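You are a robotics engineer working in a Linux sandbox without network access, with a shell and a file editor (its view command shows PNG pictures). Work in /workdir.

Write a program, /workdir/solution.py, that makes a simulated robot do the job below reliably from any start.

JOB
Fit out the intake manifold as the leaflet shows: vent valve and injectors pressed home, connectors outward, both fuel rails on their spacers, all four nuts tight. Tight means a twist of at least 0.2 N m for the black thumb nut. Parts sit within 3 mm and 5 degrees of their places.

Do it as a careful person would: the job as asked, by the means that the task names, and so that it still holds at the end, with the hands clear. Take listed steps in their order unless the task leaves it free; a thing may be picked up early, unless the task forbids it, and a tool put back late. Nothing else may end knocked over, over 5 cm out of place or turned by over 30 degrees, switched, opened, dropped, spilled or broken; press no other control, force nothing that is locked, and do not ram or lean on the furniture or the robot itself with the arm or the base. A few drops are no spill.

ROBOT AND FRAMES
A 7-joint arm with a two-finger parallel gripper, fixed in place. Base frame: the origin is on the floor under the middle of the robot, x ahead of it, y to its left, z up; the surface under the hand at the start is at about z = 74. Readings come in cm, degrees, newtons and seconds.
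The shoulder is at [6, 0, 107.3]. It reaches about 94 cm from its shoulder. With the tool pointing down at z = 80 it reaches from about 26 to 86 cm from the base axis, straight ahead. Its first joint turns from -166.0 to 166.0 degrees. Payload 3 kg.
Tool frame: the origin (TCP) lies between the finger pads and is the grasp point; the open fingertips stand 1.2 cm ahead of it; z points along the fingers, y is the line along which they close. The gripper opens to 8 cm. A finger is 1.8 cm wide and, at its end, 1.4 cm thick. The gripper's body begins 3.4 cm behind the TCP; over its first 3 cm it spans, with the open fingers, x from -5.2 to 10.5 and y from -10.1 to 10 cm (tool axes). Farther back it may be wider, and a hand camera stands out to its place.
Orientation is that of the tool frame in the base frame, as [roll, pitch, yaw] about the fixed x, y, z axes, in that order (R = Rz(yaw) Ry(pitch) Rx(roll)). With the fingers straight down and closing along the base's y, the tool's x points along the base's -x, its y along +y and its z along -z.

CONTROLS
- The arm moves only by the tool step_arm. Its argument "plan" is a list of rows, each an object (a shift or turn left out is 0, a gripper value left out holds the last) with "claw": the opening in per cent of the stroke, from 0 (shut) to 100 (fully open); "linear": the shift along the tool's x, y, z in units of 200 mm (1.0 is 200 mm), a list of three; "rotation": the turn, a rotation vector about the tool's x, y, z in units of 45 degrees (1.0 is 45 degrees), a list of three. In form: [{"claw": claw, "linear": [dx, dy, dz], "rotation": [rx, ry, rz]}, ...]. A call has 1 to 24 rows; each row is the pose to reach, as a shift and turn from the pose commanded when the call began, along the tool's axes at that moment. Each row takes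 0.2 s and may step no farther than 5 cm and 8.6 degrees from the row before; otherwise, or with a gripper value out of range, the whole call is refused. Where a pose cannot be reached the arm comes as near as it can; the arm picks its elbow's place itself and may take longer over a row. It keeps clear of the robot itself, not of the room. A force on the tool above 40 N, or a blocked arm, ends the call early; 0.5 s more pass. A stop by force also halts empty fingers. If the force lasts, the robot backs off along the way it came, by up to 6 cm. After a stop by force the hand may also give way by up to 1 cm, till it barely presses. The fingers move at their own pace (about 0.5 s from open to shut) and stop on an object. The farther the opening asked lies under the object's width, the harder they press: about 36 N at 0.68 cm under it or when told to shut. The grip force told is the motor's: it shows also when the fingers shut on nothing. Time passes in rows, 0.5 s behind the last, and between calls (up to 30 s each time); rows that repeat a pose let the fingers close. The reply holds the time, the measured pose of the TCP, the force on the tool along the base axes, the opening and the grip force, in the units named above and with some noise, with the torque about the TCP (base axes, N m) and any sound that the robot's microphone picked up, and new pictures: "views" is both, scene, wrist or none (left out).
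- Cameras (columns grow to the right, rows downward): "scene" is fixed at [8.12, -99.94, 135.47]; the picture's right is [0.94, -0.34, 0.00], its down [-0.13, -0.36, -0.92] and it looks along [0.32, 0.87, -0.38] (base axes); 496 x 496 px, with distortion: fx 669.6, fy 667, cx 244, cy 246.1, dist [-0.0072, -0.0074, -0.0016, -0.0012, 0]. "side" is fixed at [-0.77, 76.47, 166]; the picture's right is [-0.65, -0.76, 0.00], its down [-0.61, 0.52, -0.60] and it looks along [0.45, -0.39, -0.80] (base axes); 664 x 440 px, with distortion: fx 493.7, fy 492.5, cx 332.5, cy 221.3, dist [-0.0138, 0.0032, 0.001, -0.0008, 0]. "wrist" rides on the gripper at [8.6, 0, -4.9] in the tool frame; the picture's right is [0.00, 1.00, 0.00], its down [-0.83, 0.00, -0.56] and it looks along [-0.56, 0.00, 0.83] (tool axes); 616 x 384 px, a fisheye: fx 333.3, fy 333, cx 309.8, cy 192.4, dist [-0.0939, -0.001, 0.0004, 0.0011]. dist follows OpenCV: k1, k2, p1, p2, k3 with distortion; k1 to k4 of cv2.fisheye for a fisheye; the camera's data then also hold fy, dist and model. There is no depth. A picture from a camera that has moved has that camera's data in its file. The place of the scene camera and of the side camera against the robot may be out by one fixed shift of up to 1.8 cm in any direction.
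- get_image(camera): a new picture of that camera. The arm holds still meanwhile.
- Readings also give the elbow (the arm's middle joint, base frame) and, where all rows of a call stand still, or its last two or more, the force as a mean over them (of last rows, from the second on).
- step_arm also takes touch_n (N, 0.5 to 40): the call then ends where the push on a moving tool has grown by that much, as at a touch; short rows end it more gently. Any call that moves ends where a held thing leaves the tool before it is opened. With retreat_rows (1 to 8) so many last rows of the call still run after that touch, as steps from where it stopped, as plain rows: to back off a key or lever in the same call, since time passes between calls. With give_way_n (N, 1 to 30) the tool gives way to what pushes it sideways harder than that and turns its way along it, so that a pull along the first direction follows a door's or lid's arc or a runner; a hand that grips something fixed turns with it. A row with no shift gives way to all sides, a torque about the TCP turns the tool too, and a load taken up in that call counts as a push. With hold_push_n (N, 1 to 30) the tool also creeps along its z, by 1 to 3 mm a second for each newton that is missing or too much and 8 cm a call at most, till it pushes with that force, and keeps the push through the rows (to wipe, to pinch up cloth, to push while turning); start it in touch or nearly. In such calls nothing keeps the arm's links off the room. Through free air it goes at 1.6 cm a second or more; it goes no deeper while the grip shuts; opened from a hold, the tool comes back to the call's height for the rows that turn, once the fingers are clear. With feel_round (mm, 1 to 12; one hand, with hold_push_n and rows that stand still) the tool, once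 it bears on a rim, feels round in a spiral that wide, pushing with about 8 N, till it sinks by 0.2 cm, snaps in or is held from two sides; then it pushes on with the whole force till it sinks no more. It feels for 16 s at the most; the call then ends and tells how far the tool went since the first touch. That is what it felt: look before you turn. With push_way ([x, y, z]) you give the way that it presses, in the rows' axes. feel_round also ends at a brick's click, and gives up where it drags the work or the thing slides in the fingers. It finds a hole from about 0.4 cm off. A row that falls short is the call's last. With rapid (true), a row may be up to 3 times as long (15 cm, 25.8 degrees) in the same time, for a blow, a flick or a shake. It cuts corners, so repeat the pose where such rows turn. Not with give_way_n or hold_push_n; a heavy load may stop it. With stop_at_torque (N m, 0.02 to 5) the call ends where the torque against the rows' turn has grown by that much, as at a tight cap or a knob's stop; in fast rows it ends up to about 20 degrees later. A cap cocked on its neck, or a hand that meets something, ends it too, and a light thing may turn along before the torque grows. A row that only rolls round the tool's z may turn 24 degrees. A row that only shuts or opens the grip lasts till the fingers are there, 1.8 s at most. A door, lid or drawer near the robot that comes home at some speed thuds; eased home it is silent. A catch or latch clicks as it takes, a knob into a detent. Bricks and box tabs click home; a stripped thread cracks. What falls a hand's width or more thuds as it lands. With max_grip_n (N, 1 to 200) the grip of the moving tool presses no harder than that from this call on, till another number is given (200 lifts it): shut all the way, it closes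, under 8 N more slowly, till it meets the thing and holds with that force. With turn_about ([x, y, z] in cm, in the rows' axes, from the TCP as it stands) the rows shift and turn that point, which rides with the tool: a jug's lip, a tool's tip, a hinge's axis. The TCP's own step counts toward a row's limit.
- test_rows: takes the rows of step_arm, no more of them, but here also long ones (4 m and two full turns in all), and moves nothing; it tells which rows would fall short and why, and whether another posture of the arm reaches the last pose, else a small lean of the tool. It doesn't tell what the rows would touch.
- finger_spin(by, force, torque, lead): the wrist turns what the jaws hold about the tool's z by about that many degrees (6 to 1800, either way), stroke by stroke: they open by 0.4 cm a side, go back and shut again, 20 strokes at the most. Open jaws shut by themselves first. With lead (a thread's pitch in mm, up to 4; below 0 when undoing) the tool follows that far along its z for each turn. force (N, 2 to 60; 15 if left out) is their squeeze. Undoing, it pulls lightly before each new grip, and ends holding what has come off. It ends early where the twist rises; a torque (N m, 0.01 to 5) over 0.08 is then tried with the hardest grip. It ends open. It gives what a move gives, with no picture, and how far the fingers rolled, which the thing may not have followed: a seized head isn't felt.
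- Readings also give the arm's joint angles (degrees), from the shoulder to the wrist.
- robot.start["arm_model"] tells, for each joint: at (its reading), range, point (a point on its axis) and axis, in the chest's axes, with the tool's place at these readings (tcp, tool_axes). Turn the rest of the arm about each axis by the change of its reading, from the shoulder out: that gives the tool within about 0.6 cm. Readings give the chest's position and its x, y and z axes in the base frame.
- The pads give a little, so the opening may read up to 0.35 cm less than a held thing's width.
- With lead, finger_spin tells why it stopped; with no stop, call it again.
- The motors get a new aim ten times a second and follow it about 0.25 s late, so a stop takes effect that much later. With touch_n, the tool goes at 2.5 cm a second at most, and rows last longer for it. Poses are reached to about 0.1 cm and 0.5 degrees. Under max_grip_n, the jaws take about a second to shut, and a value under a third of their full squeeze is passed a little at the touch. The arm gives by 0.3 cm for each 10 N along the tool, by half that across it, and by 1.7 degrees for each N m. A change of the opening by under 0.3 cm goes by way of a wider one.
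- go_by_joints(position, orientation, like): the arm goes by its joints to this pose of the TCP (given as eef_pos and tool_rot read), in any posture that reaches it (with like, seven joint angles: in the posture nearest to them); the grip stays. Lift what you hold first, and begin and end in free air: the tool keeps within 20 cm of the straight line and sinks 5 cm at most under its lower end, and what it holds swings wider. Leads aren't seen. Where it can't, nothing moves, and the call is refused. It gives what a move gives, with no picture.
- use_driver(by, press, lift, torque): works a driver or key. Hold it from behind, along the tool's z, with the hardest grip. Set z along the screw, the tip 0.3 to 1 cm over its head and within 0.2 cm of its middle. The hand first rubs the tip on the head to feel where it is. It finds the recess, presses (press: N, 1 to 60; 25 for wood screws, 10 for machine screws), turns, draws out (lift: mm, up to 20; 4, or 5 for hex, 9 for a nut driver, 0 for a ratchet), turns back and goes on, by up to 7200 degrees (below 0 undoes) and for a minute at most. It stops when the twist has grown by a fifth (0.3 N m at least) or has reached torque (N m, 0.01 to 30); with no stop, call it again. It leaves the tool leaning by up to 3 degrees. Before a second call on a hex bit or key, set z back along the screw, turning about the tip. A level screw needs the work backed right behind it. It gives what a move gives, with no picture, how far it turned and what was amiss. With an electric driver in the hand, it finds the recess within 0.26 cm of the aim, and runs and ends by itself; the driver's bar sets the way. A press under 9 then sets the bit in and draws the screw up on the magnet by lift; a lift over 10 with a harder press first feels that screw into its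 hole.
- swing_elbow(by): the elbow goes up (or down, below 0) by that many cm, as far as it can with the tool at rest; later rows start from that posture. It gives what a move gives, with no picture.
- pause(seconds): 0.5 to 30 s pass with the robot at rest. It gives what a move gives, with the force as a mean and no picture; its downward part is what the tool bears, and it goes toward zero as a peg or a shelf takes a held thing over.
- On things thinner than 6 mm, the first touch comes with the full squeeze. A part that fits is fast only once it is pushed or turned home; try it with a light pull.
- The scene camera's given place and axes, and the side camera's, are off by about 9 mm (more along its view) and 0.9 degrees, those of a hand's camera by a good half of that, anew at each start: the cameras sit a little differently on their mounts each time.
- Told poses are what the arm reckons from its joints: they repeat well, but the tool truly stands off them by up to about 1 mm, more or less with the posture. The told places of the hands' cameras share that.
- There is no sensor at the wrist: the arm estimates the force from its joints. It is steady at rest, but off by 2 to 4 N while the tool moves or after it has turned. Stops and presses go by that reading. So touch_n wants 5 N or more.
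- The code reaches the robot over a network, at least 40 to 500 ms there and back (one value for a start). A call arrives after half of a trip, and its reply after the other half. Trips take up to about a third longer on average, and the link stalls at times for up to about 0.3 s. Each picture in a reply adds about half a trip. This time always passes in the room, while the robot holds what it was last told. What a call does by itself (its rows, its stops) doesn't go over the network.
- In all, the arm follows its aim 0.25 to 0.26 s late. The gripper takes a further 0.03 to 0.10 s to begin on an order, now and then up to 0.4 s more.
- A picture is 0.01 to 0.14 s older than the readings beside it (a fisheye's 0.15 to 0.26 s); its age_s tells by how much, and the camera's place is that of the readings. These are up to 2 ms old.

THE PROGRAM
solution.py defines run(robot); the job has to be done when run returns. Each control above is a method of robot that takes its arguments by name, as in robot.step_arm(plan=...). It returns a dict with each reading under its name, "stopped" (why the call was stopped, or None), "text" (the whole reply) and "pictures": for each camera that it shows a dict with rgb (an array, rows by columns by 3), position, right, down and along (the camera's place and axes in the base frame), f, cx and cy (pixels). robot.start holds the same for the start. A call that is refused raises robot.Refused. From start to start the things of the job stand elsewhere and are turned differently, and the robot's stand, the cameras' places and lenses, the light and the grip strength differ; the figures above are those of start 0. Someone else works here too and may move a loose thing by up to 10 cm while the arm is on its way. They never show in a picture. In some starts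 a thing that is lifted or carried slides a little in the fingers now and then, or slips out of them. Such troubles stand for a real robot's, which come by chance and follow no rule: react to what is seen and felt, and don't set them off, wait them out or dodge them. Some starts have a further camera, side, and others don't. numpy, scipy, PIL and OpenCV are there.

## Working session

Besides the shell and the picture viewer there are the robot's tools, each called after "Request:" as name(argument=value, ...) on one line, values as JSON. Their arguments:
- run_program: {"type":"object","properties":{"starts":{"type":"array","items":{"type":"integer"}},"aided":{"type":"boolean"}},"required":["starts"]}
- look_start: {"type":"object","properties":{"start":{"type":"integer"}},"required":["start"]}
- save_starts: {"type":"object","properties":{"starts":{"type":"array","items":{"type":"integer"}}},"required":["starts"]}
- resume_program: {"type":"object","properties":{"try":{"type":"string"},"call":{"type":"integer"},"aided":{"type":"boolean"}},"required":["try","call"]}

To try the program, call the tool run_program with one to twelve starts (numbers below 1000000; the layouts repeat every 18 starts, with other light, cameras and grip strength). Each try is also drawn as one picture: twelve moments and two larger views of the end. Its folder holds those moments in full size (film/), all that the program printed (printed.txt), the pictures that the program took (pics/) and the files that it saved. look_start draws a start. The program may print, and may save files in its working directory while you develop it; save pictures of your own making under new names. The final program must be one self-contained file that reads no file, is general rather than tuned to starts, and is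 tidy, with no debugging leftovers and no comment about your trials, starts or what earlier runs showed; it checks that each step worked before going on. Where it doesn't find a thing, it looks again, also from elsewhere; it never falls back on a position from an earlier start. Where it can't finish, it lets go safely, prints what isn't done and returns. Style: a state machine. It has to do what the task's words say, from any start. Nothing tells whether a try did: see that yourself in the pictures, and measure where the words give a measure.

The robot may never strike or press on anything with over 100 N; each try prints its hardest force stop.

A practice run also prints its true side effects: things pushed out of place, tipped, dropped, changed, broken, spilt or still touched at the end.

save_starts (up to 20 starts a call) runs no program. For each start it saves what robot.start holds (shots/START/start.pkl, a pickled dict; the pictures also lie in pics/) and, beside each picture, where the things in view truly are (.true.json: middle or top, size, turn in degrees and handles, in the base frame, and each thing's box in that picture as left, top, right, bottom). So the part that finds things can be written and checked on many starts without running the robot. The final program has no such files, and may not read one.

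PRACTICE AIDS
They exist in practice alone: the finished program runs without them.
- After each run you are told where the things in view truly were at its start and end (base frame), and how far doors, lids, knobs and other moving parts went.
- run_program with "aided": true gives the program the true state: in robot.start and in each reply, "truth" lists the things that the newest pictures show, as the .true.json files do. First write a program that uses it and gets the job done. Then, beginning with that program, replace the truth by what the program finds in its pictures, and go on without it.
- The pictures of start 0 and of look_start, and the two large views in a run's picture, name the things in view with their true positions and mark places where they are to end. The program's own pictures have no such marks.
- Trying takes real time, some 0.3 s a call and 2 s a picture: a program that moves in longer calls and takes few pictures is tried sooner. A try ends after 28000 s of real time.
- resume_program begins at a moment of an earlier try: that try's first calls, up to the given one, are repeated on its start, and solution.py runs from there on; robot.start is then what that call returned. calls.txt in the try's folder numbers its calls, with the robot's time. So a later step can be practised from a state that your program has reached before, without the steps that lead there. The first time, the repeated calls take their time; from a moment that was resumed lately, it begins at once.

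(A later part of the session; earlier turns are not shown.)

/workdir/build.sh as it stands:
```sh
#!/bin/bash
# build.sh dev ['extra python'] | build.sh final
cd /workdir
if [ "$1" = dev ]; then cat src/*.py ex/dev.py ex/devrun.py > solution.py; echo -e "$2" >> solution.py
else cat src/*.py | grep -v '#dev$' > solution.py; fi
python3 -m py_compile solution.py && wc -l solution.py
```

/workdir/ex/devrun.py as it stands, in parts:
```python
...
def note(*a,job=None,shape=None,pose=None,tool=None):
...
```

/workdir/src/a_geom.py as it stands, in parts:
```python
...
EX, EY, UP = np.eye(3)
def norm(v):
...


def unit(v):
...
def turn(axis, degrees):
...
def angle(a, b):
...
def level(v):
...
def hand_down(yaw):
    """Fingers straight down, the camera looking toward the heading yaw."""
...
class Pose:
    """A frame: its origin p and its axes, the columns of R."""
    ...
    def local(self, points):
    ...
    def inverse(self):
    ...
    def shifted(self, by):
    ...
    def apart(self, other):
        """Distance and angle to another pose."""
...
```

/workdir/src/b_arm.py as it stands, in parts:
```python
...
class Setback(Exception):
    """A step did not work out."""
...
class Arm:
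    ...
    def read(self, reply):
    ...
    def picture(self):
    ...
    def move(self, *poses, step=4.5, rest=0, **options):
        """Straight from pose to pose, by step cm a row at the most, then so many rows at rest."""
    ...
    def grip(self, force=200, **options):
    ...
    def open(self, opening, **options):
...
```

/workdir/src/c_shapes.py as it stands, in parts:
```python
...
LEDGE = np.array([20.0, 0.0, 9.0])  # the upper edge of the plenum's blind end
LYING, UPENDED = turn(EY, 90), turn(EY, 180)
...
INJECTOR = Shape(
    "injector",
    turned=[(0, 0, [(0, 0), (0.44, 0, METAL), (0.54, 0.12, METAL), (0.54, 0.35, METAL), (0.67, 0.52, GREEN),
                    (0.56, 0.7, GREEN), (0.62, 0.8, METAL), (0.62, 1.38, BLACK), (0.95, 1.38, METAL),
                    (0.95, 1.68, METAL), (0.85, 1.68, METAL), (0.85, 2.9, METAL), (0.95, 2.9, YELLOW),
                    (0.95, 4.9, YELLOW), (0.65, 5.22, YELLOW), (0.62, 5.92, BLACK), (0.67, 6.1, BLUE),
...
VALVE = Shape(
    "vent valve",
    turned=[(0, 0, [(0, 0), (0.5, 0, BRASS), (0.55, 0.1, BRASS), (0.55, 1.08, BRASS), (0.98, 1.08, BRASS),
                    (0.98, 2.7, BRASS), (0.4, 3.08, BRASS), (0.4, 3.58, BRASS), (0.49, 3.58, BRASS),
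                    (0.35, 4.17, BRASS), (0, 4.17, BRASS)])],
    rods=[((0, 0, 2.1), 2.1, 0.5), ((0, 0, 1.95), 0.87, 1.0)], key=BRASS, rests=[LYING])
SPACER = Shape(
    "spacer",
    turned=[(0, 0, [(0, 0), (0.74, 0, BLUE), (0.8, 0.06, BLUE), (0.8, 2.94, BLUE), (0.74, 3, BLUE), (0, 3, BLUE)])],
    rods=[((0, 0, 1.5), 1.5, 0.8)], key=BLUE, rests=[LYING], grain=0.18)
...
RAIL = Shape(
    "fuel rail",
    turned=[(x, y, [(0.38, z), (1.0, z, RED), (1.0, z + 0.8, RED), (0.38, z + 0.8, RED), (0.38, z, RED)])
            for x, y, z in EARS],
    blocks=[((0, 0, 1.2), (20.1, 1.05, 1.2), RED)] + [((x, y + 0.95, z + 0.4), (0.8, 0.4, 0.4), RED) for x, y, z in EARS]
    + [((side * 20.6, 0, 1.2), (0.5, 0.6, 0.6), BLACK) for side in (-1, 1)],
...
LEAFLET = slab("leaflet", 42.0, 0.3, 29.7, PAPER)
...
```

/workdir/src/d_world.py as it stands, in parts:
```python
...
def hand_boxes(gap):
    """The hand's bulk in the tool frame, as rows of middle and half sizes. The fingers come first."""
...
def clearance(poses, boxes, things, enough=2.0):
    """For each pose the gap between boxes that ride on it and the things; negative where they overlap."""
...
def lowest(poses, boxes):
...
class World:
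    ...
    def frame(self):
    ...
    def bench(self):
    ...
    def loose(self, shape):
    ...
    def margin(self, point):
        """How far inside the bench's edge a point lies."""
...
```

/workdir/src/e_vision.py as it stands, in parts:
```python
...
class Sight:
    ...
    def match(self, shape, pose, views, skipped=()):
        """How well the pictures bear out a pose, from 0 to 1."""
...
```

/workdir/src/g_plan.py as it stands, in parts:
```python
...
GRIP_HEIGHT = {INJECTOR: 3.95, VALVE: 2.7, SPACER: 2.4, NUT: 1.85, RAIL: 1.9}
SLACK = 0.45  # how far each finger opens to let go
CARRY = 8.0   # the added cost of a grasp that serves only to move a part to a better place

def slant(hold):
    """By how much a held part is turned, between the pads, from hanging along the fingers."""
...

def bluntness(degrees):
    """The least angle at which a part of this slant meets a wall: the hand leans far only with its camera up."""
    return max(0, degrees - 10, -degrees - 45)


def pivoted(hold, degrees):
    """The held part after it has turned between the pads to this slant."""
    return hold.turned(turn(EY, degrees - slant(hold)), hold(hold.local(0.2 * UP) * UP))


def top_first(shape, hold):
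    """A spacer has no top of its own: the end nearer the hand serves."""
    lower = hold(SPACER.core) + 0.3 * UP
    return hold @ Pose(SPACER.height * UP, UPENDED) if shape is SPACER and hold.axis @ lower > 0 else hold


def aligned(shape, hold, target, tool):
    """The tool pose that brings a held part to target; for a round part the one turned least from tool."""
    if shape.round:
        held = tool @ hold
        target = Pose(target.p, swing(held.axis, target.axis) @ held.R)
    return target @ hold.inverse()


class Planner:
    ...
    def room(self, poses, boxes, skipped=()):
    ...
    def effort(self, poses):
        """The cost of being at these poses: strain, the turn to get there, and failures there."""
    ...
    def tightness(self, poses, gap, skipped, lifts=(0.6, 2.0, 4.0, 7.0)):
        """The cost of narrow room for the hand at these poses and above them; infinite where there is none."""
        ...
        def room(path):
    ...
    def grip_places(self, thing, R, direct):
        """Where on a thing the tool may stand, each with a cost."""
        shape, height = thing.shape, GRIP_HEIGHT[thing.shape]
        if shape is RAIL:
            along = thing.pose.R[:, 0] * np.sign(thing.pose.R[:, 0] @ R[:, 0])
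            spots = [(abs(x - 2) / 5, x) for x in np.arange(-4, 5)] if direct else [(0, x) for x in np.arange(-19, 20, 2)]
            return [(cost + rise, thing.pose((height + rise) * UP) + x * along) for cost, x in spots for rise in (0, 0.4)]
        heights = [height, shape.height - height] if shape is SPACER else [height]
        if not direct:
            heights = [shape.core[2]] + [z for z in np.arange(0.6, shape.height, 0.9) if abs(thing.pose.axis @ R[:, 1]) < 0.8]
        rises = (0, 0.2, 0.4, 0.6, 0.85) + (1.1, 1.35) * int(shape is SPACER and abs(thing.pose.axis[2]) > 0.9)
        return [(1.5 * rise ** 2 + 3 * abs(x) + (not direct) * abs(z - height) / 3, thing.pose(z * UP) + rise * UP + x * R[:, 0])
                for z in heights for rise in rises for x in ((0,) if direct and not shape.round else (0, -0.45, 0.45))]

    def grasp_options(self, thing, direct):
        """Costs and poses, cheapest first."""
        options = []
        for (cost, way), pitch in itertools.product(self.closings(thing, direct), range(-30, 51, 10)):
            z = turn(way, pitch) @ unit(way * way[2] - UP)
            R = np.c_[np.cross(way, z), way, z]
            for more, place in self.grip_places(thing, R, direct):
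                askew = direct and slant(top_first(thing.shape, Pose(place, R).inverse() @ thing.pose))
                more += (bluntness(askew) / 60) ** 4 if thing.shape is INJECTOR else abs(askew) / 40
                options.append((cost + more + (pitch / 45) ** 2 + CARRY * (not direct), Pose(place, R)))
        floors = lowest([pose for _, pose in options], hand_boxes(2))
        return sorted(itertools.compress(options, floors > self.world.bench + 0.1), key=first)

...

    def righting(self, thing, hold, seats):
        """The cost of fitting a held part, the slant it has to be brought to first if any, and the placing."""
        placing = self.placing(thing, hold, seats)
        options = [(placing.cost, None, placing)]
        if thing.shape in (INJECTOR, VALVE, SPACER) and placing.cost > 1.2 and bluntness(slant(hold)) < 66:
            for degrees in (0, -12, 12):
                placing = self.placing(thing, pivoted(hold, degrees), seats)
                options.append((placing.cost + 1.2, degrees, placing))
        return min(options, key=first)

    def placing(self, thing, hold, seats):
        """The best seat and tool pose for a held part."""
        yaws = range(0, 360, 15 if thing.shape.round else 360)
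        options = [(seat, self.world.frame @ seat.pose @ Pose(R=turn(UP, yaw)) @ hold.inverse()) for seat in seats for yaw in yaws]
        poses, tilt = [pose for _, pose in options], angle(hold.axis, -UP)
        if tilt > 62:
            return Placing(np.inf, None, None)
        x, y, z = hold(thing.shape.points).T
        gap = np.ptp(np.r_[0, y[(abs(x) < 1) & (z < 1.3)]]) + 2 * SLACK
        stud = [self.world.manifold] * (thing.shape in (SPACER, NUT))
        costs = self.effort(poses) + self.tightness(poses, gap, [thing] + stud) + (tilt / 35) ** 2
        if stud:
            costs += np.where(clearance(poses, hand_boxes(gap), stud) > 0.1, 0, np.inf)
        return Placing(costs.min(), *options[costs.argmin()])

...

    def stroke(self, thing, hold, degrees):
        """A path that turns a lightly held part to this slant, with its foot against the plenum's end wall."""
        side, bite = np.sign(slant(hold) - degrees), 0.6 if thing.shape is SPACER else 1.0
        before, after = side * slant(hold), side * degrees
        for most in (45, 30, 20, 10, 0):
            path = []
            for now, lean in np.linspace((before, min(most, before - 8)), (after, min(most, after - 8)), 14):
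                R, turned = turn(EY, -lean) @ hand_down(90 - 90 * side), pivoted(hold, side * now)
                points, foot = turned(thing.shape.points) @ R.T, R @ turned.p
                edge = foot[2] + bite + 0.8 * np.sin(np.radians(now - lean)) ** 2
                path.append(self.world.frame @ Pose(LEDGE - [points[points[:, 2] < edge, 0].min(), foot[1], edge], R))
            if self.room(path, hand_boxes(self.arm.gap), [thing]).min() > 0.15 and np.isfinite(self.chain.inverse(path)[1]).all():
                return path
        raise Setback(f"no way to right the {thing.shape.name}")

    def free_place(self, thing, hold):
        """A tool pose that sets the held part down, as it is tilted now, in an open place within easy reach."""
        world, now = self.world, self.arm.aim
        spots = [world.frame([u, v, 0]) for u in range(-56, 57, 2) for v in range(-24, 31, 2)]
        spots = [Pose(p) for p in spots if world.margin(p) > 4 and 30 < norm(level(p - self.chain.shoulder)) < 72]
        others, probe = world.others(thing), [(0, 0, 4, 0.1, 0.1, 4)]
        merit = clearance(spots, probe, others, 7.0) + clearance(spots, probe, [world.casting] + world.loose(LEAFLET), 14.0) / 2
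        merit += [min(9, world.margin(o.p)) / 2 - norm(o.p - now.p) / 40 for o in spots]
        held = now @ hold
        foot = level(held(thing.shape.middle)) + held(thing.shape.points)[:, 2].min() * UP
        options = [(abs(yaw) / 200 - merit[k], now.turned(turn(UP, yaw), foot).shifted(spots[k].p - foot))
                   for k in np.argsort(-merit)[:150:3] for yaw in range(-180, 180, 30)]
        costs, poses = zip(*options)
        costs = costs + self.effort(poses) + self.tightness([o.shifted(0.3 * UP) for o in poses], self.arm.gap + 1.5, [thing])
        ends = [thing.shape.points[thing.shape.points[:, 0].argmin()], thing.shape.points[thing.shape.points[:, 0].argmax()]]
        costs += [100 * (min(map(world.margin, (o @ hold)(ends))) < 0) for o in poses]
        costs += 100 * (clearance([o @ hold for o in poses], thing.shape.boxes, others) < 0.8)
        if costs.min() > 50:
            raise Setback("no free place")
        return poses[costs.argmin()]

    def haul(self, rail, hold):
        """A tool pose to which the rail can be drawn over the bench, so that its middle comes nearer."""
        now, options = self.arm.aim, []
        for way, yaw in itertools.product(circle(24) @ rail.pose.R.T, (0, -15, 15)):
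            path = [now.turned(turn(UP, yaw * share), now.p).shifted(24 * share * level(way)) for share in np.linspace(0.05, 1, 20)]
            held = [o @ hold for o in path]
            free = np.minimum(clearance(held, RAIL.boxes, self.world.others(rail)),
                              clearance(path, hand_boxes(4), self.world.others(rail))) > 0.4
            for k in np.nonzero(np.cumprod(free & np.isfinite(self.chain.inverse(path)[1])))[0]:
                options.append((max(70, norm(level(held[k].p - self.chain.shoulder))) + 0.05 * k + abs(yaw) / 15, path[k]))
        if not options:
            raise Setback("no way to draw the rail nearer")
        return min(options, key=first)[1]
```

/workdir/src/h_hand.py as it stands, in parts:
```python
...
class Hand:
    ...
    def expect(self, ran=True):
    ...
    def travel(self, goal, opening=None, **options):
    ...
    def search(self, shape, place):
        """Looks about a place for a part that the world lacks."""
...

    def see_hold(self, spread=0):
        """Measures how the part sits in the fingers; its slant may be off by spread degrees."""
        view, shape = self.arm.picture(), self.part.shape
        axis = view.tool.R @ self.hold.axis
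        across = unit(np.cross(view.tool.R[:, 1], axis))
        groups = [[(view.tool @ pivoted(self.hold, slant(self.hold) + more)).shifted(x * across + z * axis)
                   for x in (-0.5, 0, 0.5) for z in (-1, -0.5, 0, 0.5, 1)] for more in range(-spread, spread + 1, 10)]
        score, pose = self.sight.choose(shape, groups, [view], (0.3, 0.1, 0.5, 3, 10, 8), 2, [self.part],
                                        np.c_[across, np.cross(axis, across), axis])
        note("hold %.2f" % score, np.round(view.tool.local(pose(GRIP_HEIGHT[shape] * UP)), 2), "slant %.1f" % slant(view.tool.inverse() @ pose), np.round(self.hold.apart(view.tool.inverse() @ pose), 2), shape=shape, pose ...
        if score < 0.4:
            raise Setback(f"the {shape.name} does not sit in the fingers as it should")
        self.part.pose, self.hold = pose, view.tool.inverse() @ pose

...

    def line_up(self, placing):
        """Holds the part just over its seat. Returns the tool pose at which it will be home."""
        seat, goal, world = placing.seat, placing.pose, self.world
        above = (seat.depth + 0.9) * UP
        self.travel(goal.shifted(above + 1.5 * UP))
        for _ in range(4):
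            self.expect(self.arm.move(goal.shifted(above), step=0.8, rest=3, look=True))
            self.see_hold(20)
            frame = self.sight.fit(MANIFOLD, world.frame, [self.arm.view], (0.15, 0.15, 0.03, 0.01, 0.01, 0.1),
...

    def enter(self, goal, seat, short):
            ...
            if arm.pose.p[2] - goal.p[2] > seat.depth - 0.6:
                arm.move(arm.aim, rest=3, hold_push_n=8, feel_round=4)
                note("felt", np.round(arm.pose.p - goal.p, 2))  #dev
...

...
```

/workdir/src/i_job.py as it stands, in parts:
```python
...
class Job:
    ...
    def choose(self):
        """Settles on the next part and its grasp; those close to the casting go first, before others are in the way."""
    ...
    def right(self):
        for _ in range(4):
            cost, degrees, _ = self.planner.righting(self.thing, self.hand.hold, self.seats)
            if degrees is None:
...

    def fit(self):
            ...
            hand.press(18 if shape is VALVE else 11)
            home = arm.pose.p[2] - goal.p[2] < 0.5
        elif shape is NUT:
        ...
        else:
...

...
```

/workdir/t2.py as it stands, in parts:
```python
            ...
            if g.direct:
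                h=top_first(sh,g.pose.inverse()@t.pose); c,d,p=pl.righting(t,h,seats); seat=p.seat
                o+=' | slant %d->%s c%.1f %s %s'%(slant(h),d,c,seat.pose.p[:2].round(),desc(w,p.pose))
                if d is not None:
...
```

```bash
cd /workdir && python3 - <<'E'
s=open('src/g_plan.py').read()
a=s.index('def bluntness'); b=s.index('def pivoted')
s=s[:a]+s[b:]
a=s.index('def top_first'); b=s.index('def aligned')
s=s[:a]+'''def top_first(shape, hold):
    """A spacer has no top of its own: the end nearer the hand serves."""
    return hold @ Pose(SPACER.height * UP, UPENDED) if shape is SPACER and hold.axis[2] > 0 else hold


'''+s[b:]
s=s.replace("""        heights = [height, shape.height - height] if shape is SPACER else [height]
""","""        heights = [height]
        if shape is SPACER:
            heights = [shape.core[2] + (height - shape.core[2]) * round(thing.pose.axis[2])]
""")
s=s.replace("""                more += (bluntness(askew) / 60) ** 4 if thing.shape is INJECTOR else abs(askew) / 40
""","""                more += (askew / 120) ** 4 if thing.shape is INJECTOR else abs(askew) / 40
""")
a=s.index('    def righting(self'); b=s.index('    def placing(self')
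s=s[:a]+'''    def righting(self, thing, hold, seats):
        """The cost of fitting a held part, and the slant to which it has to be turned next, if any."""
        options, now = [(self.placing(thing, hold, seats).cost, None)], slant(hold)
        if thing.shape in (INJECTOR, VALVE, SPACER) and options[0][0] > 1.2:
            if abs(now) < STEEP:
                options += [(self.placing(thing, pivoted(hold, degrees), seats).cost + 1, degrees)
                            for degrees in (0, -12, 12) if abs(degrees - now) > 7]
            elif abs(now) < 118:
                degrees = np.sign(now) * (18 if thing.shape is INJECTOR else 28)
                options.append((self.righting(thing, pivoted(hold, degrees), seats)[0] + 1, degrees))
        return min(options, key=first)

'''+s[b:]
s=s.replace("CARRY = 8.0 ","STEEP = 42    # a part that slants more than this is righted by its top end\nCARRY = 8.0 ")
a=s.index('    def stroke(self'); b=s.index('    def haul(self')
s=s[:a]+'''    def stroke(self, thing, hold, degrees):
        """A path along which the plenum's blind end turns a lightly held part to this slant."""
        before, side = slant(hold), np.sign(slant(hold) - degrees)
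        holds = [pivoted(hold, now) for now in np.linspace(before, degrees, 8)]
        if abs(before) < STEEP:  # sideways, with its foot against the wall
            R, path = turn(EY, 8 - side * degrees) @ hand_down(90 - 90 * side), []
            for turned in holds:
                points, foot = turned(thing.shape.points) @ R.T, R @ turned.p
                edge = min(foot[2] + 1.1, -1.5)
                path.append(Pose(LEDGE - [points[points[:, 2] < edge, 0].min(initial=0), foot[1], edge], R))
            start = path[0].shifted(1.2 * EX)
        else:  # downward, with its top end on the edge
            R = hand_down(90 + 90 * side)
            points = hold(thing.shape.points) @ R.T
            touch = -points[points[:, 0] < -1, 2].min(initial=0)
            path = [Pose(LEDGE + [1.3, -(R @ hold(thing.shape.core))[1], z], R) for z in np.linspace(touch, -2.3, 8)]
            start = path[0].shifted(1.2 * UP)
        options = []
        for aside in (0, -1.8, 1.8, -3.6, 3.6):
            poses = [self.world.frame @ o.shifted(aside * EY) for o in [start] + path]
            gap = min(self.room(poses, hand_boxes(self.arm.gap), [thing, self.world.casting]).min(),
                      self.room([o @ h for o, h in zip(poses[1:], holds)], thing.shape.boxes, [thing, self.world.casting]).min())
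            if gap > 0.1 and np.isfinite(self.chain.inverse(poses)[1]).all():
                options.append((min(gap, 1) - abs(aside) / 20, poses))
        if not options:
            raise Setback(f"no way to right the {thing.shape.name}")
        return max(options, key=first)[1]

    def lowered(self, thing, hold):
        """The tool pose, pitched from the present one, that best stands the held part on the bench."""
        now, options = self.arm.aim, []
        for pitch in range(-80, 81, 10) if thing.shape is not RAIL else [0]:
            tool = now.turned(turn(now.R[:, 1], pitch), now.p)
            held = tool @ hold
            foot, hand = held(thing.shape.points)[:, 2].min(), lowest([tool], hand_boxes(self.arm.gap + 1.5))[0] - 0.25
            askew = min(angle(held.R[2], rest[2]) for rest in thing.shape.rests) + angle(held.axis, UP) * 2 * thing.shape.round
            options.append((3 * max(0, foot - hand) + askew / 30 + (angle(tool.axis, -UP) / 45) ** 4,
                            tool.shifted((self.world.bench - min(foot, hand)) * UP)))
        return min(options, key=first)[1]

    def free_place(self, thing, hold):
        """A tool pose that sets the held part down in an open place within easy reach."""
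        world, low = self.world, self.lowered(thing, hold)
        spots = [world.frame([u, v, 0]) for u in range(-56, 57, 2) for v in range(-24, 31, 2)]
        spots = [Pose(p) for p in spots if world.margin(p) > 4 and 30 < norm(level(p - self.chain.shoulder)) < 74]
        others, probe = world.others(thing), [(0, 0, 4, 0.1, 0.1, 4)]
        merit = clearance(spots, probe, others, 7.0) + clearance(spots, probe, [world.casting] + world.loose(LEAFLET), 14.0) / 2
        merit += [min(9, world.margin(o.p)) / 2 - norm(o.p - low.p) / 40 for o in spots]
        foot = level(low(hold(thing.shape.middle))) + world.bench * UP
        options = [(abs(yaw) / 200 - merit[k], low.turned(turn(UP, yaw), foot).shifted(spots[k].p - foot))
                   for k in np.argsort(-merit)[:150:3] for yaw in range(-180, 180, 30)]
        costs, poses = zip(*options)
        costs = costs + self.effort(poses) + self.tightness([o.shifted(0.3 * UP) for o in poses], self.arm.gap + 1.5, [thing])
        costs += 100 * (clearance([o @ hold for o in poses], thing.shape.boxes, others) < 0.8)
        if costs.min() > 50:
            raise Setback("no free place")
        return poses[costs.argmin()]

'''+s[b:]
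open('src/g_plan.py','w').write(s)

s=open('src/h_hand.py').read()
a=s.index('    def see_hold'); b=s.index('    def line_up')
s=s[:a]+'''    def see_hold(self, spread):
        """Measures how the part sits in the fingers; its slant may be off by spread degrees."""
        sight, view, shape, own = self.sight, self.arm.picture(), self.part.shape, [self.part]
        axis = view.tool.R @ self.hold.axis
        across = unit(np.cross(view.tool.R[:, 1], axis))
        axes = np.c_[across, np.cross(axis, across), axis]
        groups = [[(view.tool @ pivoted(self.hold, slant(self.hold) + more)).shifted(x * across + z * axis)
                   for x in (-0.5, 0, 0.5) for z in (-1, -0.5, 0, 0.5, 1)] for more in range(-spread, spread + 1, 10)]
        kept = sight.fit(shape, view.tool @ self.hold, [view], (0.07, 0.1, 0.5, 3, 10, 8), own, axes, (0.3, 0.15, 0.1, 0.1))
        score, pose = max((sight.match(shape, kept, [view], own) + 0.04, kept),
                          sight.choose(shape, groups, [view], (0.3, 0.1, 0.5, 3, 10, 8), 3, own, axes), key=first)
        note("hold %.2f" % score, pose is kept, np.round(view.tool.local(pose(GRIP_HEIGHT[shape] * UP)), 2), "slant %.1f" % slant(view.tool.inverse() @ pose), np.round(self.hold.apart(view.tool.inverse() @ pose), 2), shape=shape, pose=pose)  #dev
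        if score < 0.45:
            raise Setback(f"the {shape.name} does not sit in the fingers as it should")
        self.part.pose, self.hold = pose, view.tool.inverse() @ pose

    def right(self, degrees):
        """Turns the held part between the pads to about this slant."""
        start, *path = self.planner.stroke(self.part, self.hold, degrees)
        self.travel(start, rest=1)
        self.arm.grip(3)
        self.arm.move(*path, step=0.5, rest=1, touch_n=9)
        self.arm.grip()
        self.hold = pivoted(self.hold, degrees)
        clear = self.arm.aim.shifted(0.8 * self.world.frame.R[:, 0])
        self.expect(self.arm.move(clear, Pose(level(clear.p) + start.p * UP, clear.R), step=1.5, rest=3, look=True))
        self.see_hold(40)

'''+s[b:]
s=s.replace("arm.move(arm.aim, rest=3, hold_push_n=8, feel_round=4)","arm.move(arm.aim, rest=3, hold_push_n=8, feel_round=4, push_way=(-arm.aim.R[2]).tolist())")
open('src/h_hand.py','w').write(s)
s=open('src/i_job.py').read()
s=s.replace("cost, degrees, _ = self.planner.righting","cost, degrees = self.planner.righting")
s=s.replace("home = arm.pose.p[2] - goal.p[2] < 0.5",'home = "snap" in arm.heard or arm.pose.p[2] - goal.p[2] < 0.1')
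open('src/i_job.py','w').write(s)
t=open('t2.py').read()
t=t.replace("c,d,p=pl.righting(t,h,seats); seat=p.seat","c,d=pl.righting(t,h,seats); h2=h if d is None else pivoted(h,d); d2=pl.righting(t,h2,seats)[1]; p=pl.placing(t,h2 if d2 is None else pivoted(h,d2),seats); seat=p.seat").replace("%(slant(h),d,c,","%(slant(h),str(d)+'>'+str(d2),c,")
open('t2.py','w').write(t)
E
./build.sh dev "STOP=lambda job:job.setbacks>3"; python3 t2.py 5 | cut -c1-150
```

```text
1843 solution.py
start 5
  vent valve [48.  9.] r85 t0 3.3s c1.9 h30 p-29 r0 z2.7 w2.0/3.4 True | slant 29->None>None c1.0 [6. 0.] h98 p-29 r0
  injector [ -7. -15.] r37 t90 0.5s c10.3 h90 p-9 r0 z1.6 w6.6/8.0 False
  injector [-25.  14.] r66 t90 0.1s c2.4 h-162 p19 r0 z1.7 w3.7/5.0 True | slant -110->-18.0>None c1.3 [-6. 10.] h-9 p18 r0 stroke h0 p0 r0
  injector [-29. -17.] r38 t89 0.3s c2.3 h171 p0 r0 z1.5 w3.7/4.6 True | slant -89->-18.0>None c1.3 [17. 10.] h-9 p18 r0 stroke h0 p0 r0
  injector [-30.  11.] r65 t89 0.4s c8.5 h74 p0 r0 z1.5 w6.6/8.0 False
  injector [-40.  12.] r69 t90 0.5s c2.0 h97 p-9 r0 z1.5 w3.7/5.0 True | slant 100->18.0>None c1.9 [ 17. -10.] h-10 p-18 r0 stroke h179 p0 r0
  injector [-43.  -6.] r55 t90 0.4s c9.0 h90 p0 r0 z1.3 w6.6/7.6 False
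  injector [-43.  -3.] r58 t90 0.5s c2.7 h103 p9 r0 z1.5 w3.7/5.0 True | slant -100->-18.0>None c3.1 [-17.  10.] h-9 p18 r0 stroke h0 p0 r0
  injector [-43. -14.] r48 t90 0.5s c2.8 h59 p0 r0 z1.5 w3.7/5.0 True | slant -90->-18.0>0 c3.9 [ 6. 10.] h-9 p0 r0 stroke h0 p0 r0
  spacer [23. -1.] r61 t90 0.4s c12.0 h-14 p39 r0 z1.9 w1.8/3.4 False
  spacer [ 15. -18.] r42 t0 0.5s c0.6 h119 p-9 r0 z2.4 w1.6/3.0 True | slant 9->None>None c0.1 [-11.   8.] h28 p-9 r0
  spacer [ 33. -17.] r57 t0 0.7s c0.0 h-30 p0 r0 z2.4 w1.6/3.0 True | slant 0->None>None c0.0 [11. -8.] h-7 p0 r0
  spacer [ 39. -11.] r65 t0 0.7s c0.0 h-29 p0 r0 z2.4 w1.6/3.0 True | slant 0->None>None c0.0 [11.  8.] h-9 p0 r0
  fuel rail [18. 18.] r76 t0 0.1s c1.2 h179 p-9 r0 z1.9 w2.1/3.6 True | slant 9->None>None c0.2 [ 0. 10.] h0 p-9 r0
  fuel rail [-34.  23.] r77 t0 0.7s c0.3 h-178 p0 r0 z1.9 w2.1/3.6 True | slant 0->None>None c0.3 [  0. -10.] h179 p0 r0
  nut [  2. -17.] r36 t0 0.5s c1.2 h104 p-19 r0 z1.9 w2.6/4.0 True | slant 19->None>None c0.4 [-11.   8.] h73 p-19 r0
  nut [31. 13.] r77 t0 0.6s c0.1 h45 p0 r0 z1.8 w2.6/4.0 True | slant 0->None>None c0.0 [11. -8.] h-9 p0 r0
  nut [32.  2.] r69 t0 0.6s c0.0 h-15 p0 r0 z2.6 w2.6/4.0 True | slant 0->None>None c0.0 [11.  8.] h-7 p0 r0
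  nut [44. 14.] r86 t0 4.2s c2.2 h-135 p29 r0 z1.8 w2.6/4.0 True | slant -30->None>None c0.8 [-11.  -8.] h75 p30 r0
  total 17 s
```

Request:
run_program(starts=[3,5,8,12], aided=true)

```text
start 3: the program ran to its end; ended at 1064 s after 395 calls; force stops 0; side effects: none; picture: runs/013_start3/film.png
truly, at the start (base frame, cm): rail spacer middle [3.1, -43.0, 75.5], turned 143.0 degrees; rail spacer middle [-11.7, -65.0, 75.5], turned 65.0 degrees; rail spacer middle [2.4, -81.5, 75.5], turned 135.0 degrees; rail spacer middle [-10.1, -55.9, 75.5], turned 87.0 degrees; fuel rail middle [55.8, -46.2, 75.2], turned -135.0 degrees; fuel rail middle [24.4, -78.0, 75.2], turned -136.0 degrees; fuel injector middle [39.8, -7.6, 74.9], turned 77.0 degrees; fuel injector middle [56.3, -15.0, 74.9], turned 150.0 degrees; fuel injector middle [42.7, -49.7, 74.9], turned -49.0 degrees; fuel injector middle [59.2, -22.9, 74.9], turned 120.0 degrees; fuel injector middle [46.0, -12.4, 74.9], turned 13.0 degrees; fuel injector middle [52.2, -39.4, 74.9], turned 154.0 degrees; fuel injector middle [68.4, -45.3, 74.9], turned -29.0 degrees; fuel injector middle [58.9, -34.4, 74.9], turned -172.0 degrees; black thumb nut middle [18.6, -74.3, 74.8], turned 100.0 degrees; black thumb nut middle [27.1, -67.4, 74.8], turned -56.0 degrees
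truly, at the end (base frame, cm): rail spacer middle [11.3, -49.8, 84.5], turned 178.0 degrees; rail spacer middle [22.3, -60.8, 84.5], turned 106.0 degrees; rail spacer middle [27.2, -34.0, 84.5], turned -31.0 degrees; rail spacer middle [38.2, -45.0, 84.5], turned 160.0 degrees; fuel rail middle [31.2, -53.7, 85.6], turned 45.0 degrees; fuel rail middle [62.9, -38.1, 75.2], turned -135.0 degrees; fuel injector middle [36.5, -51.2, 82.3], turned 48.0 degrees; fuel injector middle [20.9, -35.6, 82.3], turned -134.0 degrees; fuel injector middle [28.6, -59.1, 82.3], turned 42.0 degrees; fuel injector middle [5.1, -51.5, 82.3], turned -133.0 degrees; fuel injector middle [13.0, -43.5, 82.3], turned -137.0 degrees; fuel injector middle [44.4, -43.3, 82.3], turned 47.0 degrees; fuel injector middle [28.8, -27.7, 82.3], turned -137.0 degrees; fuel injector middle [20.7, -67.0, 82.3], turned 43.0 degrees; black thumb nut middle [18.6, -74.3, 74.8], turned 100.0 degrees; black thumb nut middle [27.1, -67.4, 74.8], turned -56.0 degrees
.name.lower())()
  File "solution.py", line 1670, in move_aside
    self.hand.search(thing.shape, thing.middle)
    ~~~~~~~~~~~~~~~~^^^^^^^^^^^^^^^^^^^^^^^^^^^
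  File "solution.py", line 1433, in search
    self.surveyor.find_small(shape, [self.look(target, 27, turned, 17) for turned in (-70, 70)])
    ~~~~~~~~~~~~~~~~~~~~~~~~^^^^^^^^^^^^^^^^^^^^^^^^^^^^^^^^^^^^^^^^^^^^^^^^^^^^^^^^^^^^^^^^^^^^
  File "solution.py", line 1018, in find_small
    lacking = WANTED[shape] - sum(t.shape is shape for t in world.things)
              ~~~~~~^^^^^^^
KeyError: <<run_path>.Shape object at 0x7f657f36b570>

start 5: the program ran to its end; ended at 902 s after 334 calls; force stops 0; side effects: im injector on the floor; picture: runs/013_start5/film.png
truly, at the start (base frame, cm): rail spacer middle [62.7, -7.1, 75.5], turned 149.0 degrees; rail spacer middle [48.8, 4.7, 75.5], turned -146.0 degrees; rail spacer middle [70.9, -7.0, 75.5], turned -72.0 degrees; rail spacer middle [66.5, 10.8, 74.8], turned -134.0 degrees; fuel rail middle [43.1, 68.3, 75.2], turned -44.0 degrees; fuel rail middle [76.4, 28.9, 75.2], turned -45.0 degrees; fuel injector middle [35.7, 22.7, 74.9], turned -146.0 degrees; fuel injector middle [18.3, 57.1, 74.9], turned -30.0 degrees; fuel injector middle [16.3, 54.5, 74.9], turned -131.0 degrees; fuel injector middle [37.6, 57.8, 74.9], turned 32.0 degrees; fuel injector middle [30.9, 65.4, 74.9], turned 142.0 degrees; fuel injector middle [18.2, 36.6, 74.9], turned 37.0 degrees; fuel injector middle [42.8, 55.8, 74.9], turned 62.0 degrees; fuel injector middle [10.5, 48.4, 74.9], turned -75.0 degrees; black thumb nut middle [74.8, 6.8, 75.6], turned -163.0 degrees; black thumb nut middle [39.8, 14.8, 74.8], turned 24.0 degrees
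truly, at the end (base frame, cm): rail spacer middle [62.7, -7.1, 75.5], turned 149.0 degrees; rail spacer middle [48.8, 4.7, 75.5], turned -146.0 degrees; rail spacer middle [70.9, -7.0, 75.5], turned -72.0 degrees; rail spacer middle [66.5, 10.8, 74.8], turned -134.0 degrees; fuel rail middle [43.2, 68.4, 75.2], turned -43.0 degrees; fuel rail middle [76.4, 28.9, 75.2], turned -45.0 degrees; fuel injector middle [47.1, 16.5, 82.3], turned -44.0 degrees; fuel injector middle [46.8, 47.9, 82.3], turned 137.0 degrees; fuel injector middle [55.0, 8.6, 82.3], turned -45.0 degrees; fuel injector middle [51.2, -67.4, 0.9], turned 179.0 degrees; fuel injector middle [70.6, 24.2, 82.3], turned 130.0 degrees; fuel injector middle [54.8, 40.0, 82.3], turned 132.0 degrees; fuel injector middle [39.2, 24.4, 82.3], turned -42.0 degrees; fuel injector middle [31.2, 32.4, 82.3], turned -47.0 degrees; black thumb nut middle [74.8, 6.8, 75.6], turned -163.0 degrees; black thumb nut middle [39.8, 14.8, 74.8], turned 24.0 degrees
Not done: 1 x injector, 4 x spacer, 2 x fuel rail, 4 x nut

start 8: the program ran to its end; ended at 882 s after 322 calls; force stops 0; side effects: none; picture: runs/013_start8/film.png
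truly, at the start (base frame, cm): rail spacer middle [87.6, -2.6, 75.5], turned 100.0 degrees; rail spacer middle [81.6, 9.4, 75.5], turned 96.0 degrees; rail spacer middle [63.7, 27.9, 75.5], turned -18.0 degrees; rail spacer middle [78.7, 14.2, 75.5], turned 152.0 degrees; fuel rail middle [53.8, 48.2, 75.2], turned -45.0 degrees; fuel rail middle [84.6, 15.6, 75.2], turned -44.0 degrees; fuel injector middle [26.8, 47.4, 74.9], turned -142.0 degrees; fuel injector middle [39.2, 52.9, 74.9], turned -175.0 degrees; fuel injector middle [19.8, 42.6, 74.9], turned 143.0 degrees; fuel injector middle [35.3, 15.8, 74.9], turned 74.0 degrees; fuel injector middle [18.5, 29.3, 74.9], turned 87.0 degrees; fuel injector middle [54.9, 38.0, 74.9], turned -170.0 degrees; fuel injector middle [45.5, 43.7, 74.9], turned -34.0 degrees; fuel injector middle [26.5, 56.8, 74.9], turned 30.0 degrees; black thumb nut middle [41.6, 8.1, 74.8], turned 118.0 degrees; black thumb nut middle [65.8, -5.6, 75.6], turned 153.0 degrees
truly, at the end (base frame, cm): rail spacer middle [87.6, -2.6, 75.5], turned 100.0 degrees; rail spacer middle [81.6, 9.4, 75.5], turned 96.0 degrees; rail spacer middle [52.1, 31.1, 84.5], turned -6.0 degrees; rail spacer middle [78.7, 14.2, 75.5], turned 152.0 degrees; fuel rail middle [53.8, 48.2, 75.2], turned -45.0 degrees; fuel rail middle [84.6, 15.6, 75.2], turned -44.0 degrees; fuel injector middle [58.5, -2.0, 82.3], turned -43.0 degrees; fuel injector middle [58.3, 29.4, 82.3], turned 138.0 degrees; fuel injector middle [50.4, 37.3, 82.3], turned 132.0 degrees; fuel injector middle [42.7, 13.8, 82.3], turned -42.0 degrees; fuel injector middle [74.1, 13.6, 82.3], turned 137.0 degrees; fuel injector middle [50.6, 5.9, 82.3], turned -45.0 degrees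; fuel injector middle [66.2, 21.5, 82.3], turned 135.0 degrees; fuel injector middle [34.8, 21.8, 82.3], turned -47.0 degrees; black thumb nut middle [41.6, 8.1, 74.8], turned 118.0 degrees; black thumb nut middle [65.8, -5.6, 75.6], turned 153.0 degrees
Not done: 3 x spacer, 2 x fuel rail, 4 x nut

start 12: the program ran to its end; ended at 1360 s after 418 calls; force stops 0; side effects: none; picture: runs/013_start12/film.png
truly, at the start (base frame, cm): rail spacer middle [62.0, 14.7, 76.3], turned -139.0 degrees; rail spacer middle [65.9, -3.7, 75.5], turned 137.0 degrees; rail spacer middle [67.0, 13.8, 76.3], turned 132.0 degrees; rail spacer middle [59.0, 6.0, 76.3], turned 45.0 degrees; fuel rail middle [40.8, 62.9, 75.2], turned -47.0 degrees; fuel rail middle [77.4, 21.5, 75.2], turned 138.0 degrees; fuel injector middle [15.0, 30.2, 74.9], turned 140.0 degrees; fuel injector middle [31.5, 61.4, 74.9], turned 56.0 degrees; fuel injector middle [22.5, 32.3, 76.9], turned 129.0 degrees; fuel injector middle [3.6, 43.7, 74.9], turned 167.0 degrees; fuel injector middle [14.7, 60.2, 74.9], turned -130.0 degrees; fuel injector middle [6.9, 61.7, 74.9], turned 117.0 degrees; fuel injector middle [13.8, 37.2, 74.9], turned -106.0 degrees; fuel injector middle [42.6, 53.8, 75.4], turned 100.0 degrees; black thumb nut middle [61.6, -5.1, 74.8], turned 38.0 degrees; black thumb nut middle [52.7, -5.3, 74.8], turned 125.0 degrees
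truly, at the end (base frame, cm): rail spacer middle [53.8, 29.5, 84.5], turned -161.0 degrees; rail spacer middle [26.9, 34.2, 84.5], turned 178.0 degrees; rail spacer middle [42.7, 18.3, 84.5], turned 129.0 degrees; rail spacer middle [37.9, 45.3, 84.5], turned 64.0 degrees; fuel rail middle [46.7, 38.2, 85.6], turned 135.0 degrees; fuel rail middle [33.9, 25.4, 85.6], turned -45.0 degrees; fuel injector middle [36.2, 51.5, 82.3], turned 136.0 degrees; fuel injector middle [44.2, 43.5, 82.3], turned 134.0 degrees; fuel injector middle [51.9, 35.8, 82.3], turned 147.0 degrees; fuel injector middle [20.6, 35.9, 82.3], turned -47.0 degrees; fuel injector middle [44.4, 12.2, 82.3], turned -47.0 degrees; fuel injector middle [36.4, 20.1, 82.3], turned -48.0 degrees; fuel injector middle [28.5, 28.0, 82.3], turned -51.0 degrees; fuel injector middle [60.1, 27.6, 82.3], turned 123.0 degrees; black thumb nut middle [61.6, -5.1, 74.8], turned 38.0 degrees; black thumb nut middle [52.7, -5.3, 74.8], turned 125.0 degrees
Not done: 3 x nut
```

```bash
cd /workdir && cat > ls.py <<'E'
import sys,re
# ls.py run [from:to call] [v]: compact log ; default only anomalies
run=sys.argv[1]; a,b=map(int,sys.argv[2].split(':')) if len(sys.argv)>2 else (0,9999); mode=sys.argv[3] if len(sys.argv)>3 else 's'
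n=0; out=''
def sq(l): return re.sub(r'\[ ','[',re.sub(r' +\]',']',re.sub(r' +',' ',l)))
for l in open(f'runs/{run}/log.txt'):
    l=l.rstrip(); m=re.match(r'  #(\d+)',l)
    if m: n=int(m[1])
    if not a<=n<=b: continue
    if m:
        if mode=='v': out+='\n '+sq(re.sub(r" t=\S+|'|,|\{'stops so far[^}]*\}|, 'stops so far[^}]*|stopped in ",'',l)).replace('the force on the tool changed by as much as was','TOUCH')[:170]
        continue
    l=sq(l)
    if mode in 'vn': out+='\n'+l; continue
    w=l.split()
    if not w: continue
    if w[0]=='==':
        if w[1]=='PICK': out+='\n%d %s'%(n,w[-2][:3])
        elif w[1] not in('CHOOSE','RIGHT','FIT','CHECK','RECOVER'): out+=' '+w[1]
    elif w[0]=='confirm': out+=' %s%s%s'%(w[2],'/1' if w[1]=='1' else '',re.search(r'at (\[.*?\] t\d+)',l)[1])
    elif w[0]=='grasp': out+=' %s %s%s'%(w[1],w[-2],w[-1] if w[-1]!='r0' else '')
    elif w[0]=='hold': out+=' H%s/%.0f'%(w[1][1:],float(re.search(r'slant (\S+)',l)[1]))
    elif w[0]=='placing': out+=' >%s'%w[1]
    elif w[0]=='line': pass
    elif w[0]=='felt': out+=' felt'
    elif w[0]=='home': out+=' '+l.replace('home True ','')
    elif w[0]=='check': out+=' '+l.split(' at ')[0].replace('check 0','C')+(' '+w[-1] if 'TRUE' in l else '')
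    else: out+=' | '+l
print(out.replace('-0.','-.').replace(' 0.',' .').replace('[0.','[.'))
E
python3 ls.py 013_start12; python3 ls.py 013_start5
```

```text
 LOCATE SURVEY
13 val .84[28.3 -19.6 2.1] t0 c0.2 p0 >c0.0 H.86/1 felt [-.05 -. -.02] snap C.84 [-.03 -.01 .08] [-.9 .4 .]
35 inj .78[-13. -12.2 2.8] t24 c10.3 p-9 MOVE_ASIDE
46 inj .74[-22.5 -15.1 .9] t91 c9.5 p9 MOVE_ASIDE
57 inj .71[-14.9 17.4 1.1] t65 c2.7 p-9r-5 | SETBACK the way to the injector is blocked
64 inj .50[-13.9 17.1 1.3] t65 c3.6 p19r11 H.81/17 >c0.2 H.81/18 [-.06 .11 -.15] snap C.65 [.04 .03 -.04] [-.3 -.4 -10.6] y123.0/-56
89 inj .70[-27.1 14.7 .9] t89 c1.5 p0 H.75/-75 H.76/-20 >c0.3 H.77/-19 [.02 -.02 -.16] snap C.69 [-.03 .02 .01] [.2 -.1 -.9] y134.0/-46
119 inj .74[-16.9 -19.1 .9] t90 c3.0 p9r-1 H.74/71 H.79/26 H.79/-28 >c0.7 H.83/-28 [-.02 -.03 .01] snap C.68 [-.04 .03 -.01] [.2 -.2 1.4] y136.0/-44
153 inj .65[-34.3 -17.5 .9] t90 c1.5 p0 H.73/-60 H.76/-18 >c0.5 H.80/-18 [-.01 -. -.1] snap C.61 [.09 .01 -.14] [-. -. -1.1] y-47.0/134
183 inj .67[-38.1 1.9 .9] t90 c1.5 p0 H.83/24 >c0.5 H.83/24 felt [-.14 .14 -.16] snap C.65 [-.04 -.08 -.07] [-.4 .2 -1.5] y-47.0/133
204 inj .71[-41.8 12.4 .9] t90 c2.4 p0 H.75/-21 H.84/18 >c0.9 H.82/18 felt [.12 -.27 .01] snap C.64 [.08 .04 -.14] [.2 . -5.1] y-51.0/130
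231 inj .67[-44.6 -2.5 1.] t89 c2.4 p9 H.75/-19 >c2.3 H.77/-18 felt [.06 -.16 .06] snap C.65 [.1 -.02 -.11] [.1 -.5 -2.2] y-48.0/133
255 inj .77[-49.8 -12.1 1.5] t57 c1.4 p19 H.72/-10 >c0.2 H.76/-10 felt [-.22 -.19 .24] snap C.69 [.05 -.01 -.06] [-.3 -1. 12.3] y147.0/-33
279 spa .76[27.5 3.2 2.2] t1 c0.2 p0r-1 >c0.0 H.86/1 [.01 . .12] C.80 [.02 -.07 -.14] [-2.3 -1. -.1] y-161.0/-45
293 spa .81[31.5 -5. 2.2] t0 c0.0 p0 >c0.0 H.86/0 [. .03 .03] C.83 [-.04 -.19 -.04] [-2.6 -.7 -.1] y64.0/-45
307 spa .83[31.6 6.2 2.2] t1 c0.2 p0 >c0.2 H.88/0 [.03 -.02 .13] C.83 [-.02 .07 -.15] [1.1 .8 -.1] y129.0/135
321 spa .87[43.2 -7.1 1.5] t0 c0.2 p0 >c0.3 H.88/-1 [-.04 -.01 .11] C.79 [.04 .07 -.16] [.8 .3 .] y178.0/135
335 rai .73/1[-22.2 22.3 1.2] t0 c0.9 p0 >c0.1 H.71/-0 felt [.4 -.54 .09] C.74 [-.02 -.06 -.43] [-3.1 .2 -.] y135.0/-45
351 rai .70/1[34.2 19. 1.2] t0 c0.5 p0 >c0.9 H.70/1 H.73/0 felt [.06 -.21 .09] C.72 [.02 .04 -.51] [.1 . .1] y-45.0/135
368 nut .83[11.6 -17.2 .8] t1 c1.1 p-19 >c0.3 H.82/20 felt [-.17 . .51] TIGHTEN C.72 [-.04 -.02 -.09] [-. .4 -.1]
388 nut .69[3.6 -17.8 .5] t8 c5.2 p49 | SETBACK the fingers missed the nut
397 nut .65[3.5 -17.7 .8] t0 c2.2 p-19 | SETBACK the fingers missed the nut
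407 nut .40[3.5 -17.8 .8] t1 .78/1[3.7 -17.9 .8] t1 c4.5 p-19 | SETBACK the fingers missed the nut LEAVE
 LOCATE SURVEY
13 val .82[48. 9.4 2.] t0 c1.8 p-29 >c1.0 H.88/32 felt [-.07 -.05 -.] snap C.86 [. -.01 .02] [-.1 -.3 .]
34 inj .74[-6.9 -14.8 .8] t90 c10.2 p-9 MOVE_ASIDE
45 inj .73[-25.2 13.6 .9] t90 c2.3 p19 | SETBACK the injector slipped out
55 inj .70[-25.7 17.9 .9] t90 c9.8 p0 MOVE_ASIDE
66 inj .72[-29. -17.2 .8] t90 c3.3 p0r-4 H.75/-18 >c0.3 H.79/-19 [-.1 .12 .11] snap C.67 [.01 -.05 -.11] [-.9 -.3 -2.9] y132.0/-48
90 inj .74[-30.4 11.4 .9] t90 c8.5 p0 MOVE_ASIDE
102 inj .70[-40.4 12.1 .9] t90 c1.5 p0 H.84/22 >c0.4 H.87/22 [-.05 .11 -.15] snap C.71 [-.03 -.07 -.07] [-.8 . -5.6] y130.0/-51
128 inj .77[-43. -6.1 .9] t90 c9.0 p0 MOVE_ASIDE
139 inj .67[-43.4 -2.7 .9] t90 c1.5 p0 | SETBACK the injector slipped out
149 inj .68[-43.9 12.1 .9] t91 c2.0 p9 H.84/15 >c0.4 H.81/15 [.08 -.09 -.16] snap C.65 [-.09 -.12 -.14] [-.6 .4 -.4] y-45.0/135
173 inj .71[-42.9 -14.3 .9] t90 c1.5 p0 H.76/-22 >c0.6 H.80/-22 [.05 -.06 .03] snap C.68 [-.02 -.13 -.2] [-.3 .3 -2.5] y-47.0/133
195 inj .71[47.9 -12. .8] t90 c2.9 p0r-4 | SETBACK the injector slipped out
206 inj .67[-50. 6.1 .8] t90 c2.3 p0 H.76/69 H.85/21 H.83/-10 >c0.8 H.84/-10 [.1 -.07 -.19] snap C.70 [-.01 -.04 -.16] [.1 -. .1] y-44.0/135
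241 inj .67[-52.2 -11.7 .9] t90 c1.4 p0 H.77/-20 >c0.4 H.81/-20 [-. .1 .09] snap C.68 [-.04 -.06 -.18] [.4 .1 2.4] y-42.0/137 SURVEY
279 inj .66[-50.7 -4.7 .9] t90 c1.4 p0 H.75/-19 >c0.5 H.82/-19 [.01 -.02 -.02] snap C.68 [-.04 -.05 -.06] [-.6 .4 2.] y137.0/-43 SURVEY SURVEY LEAVE
```

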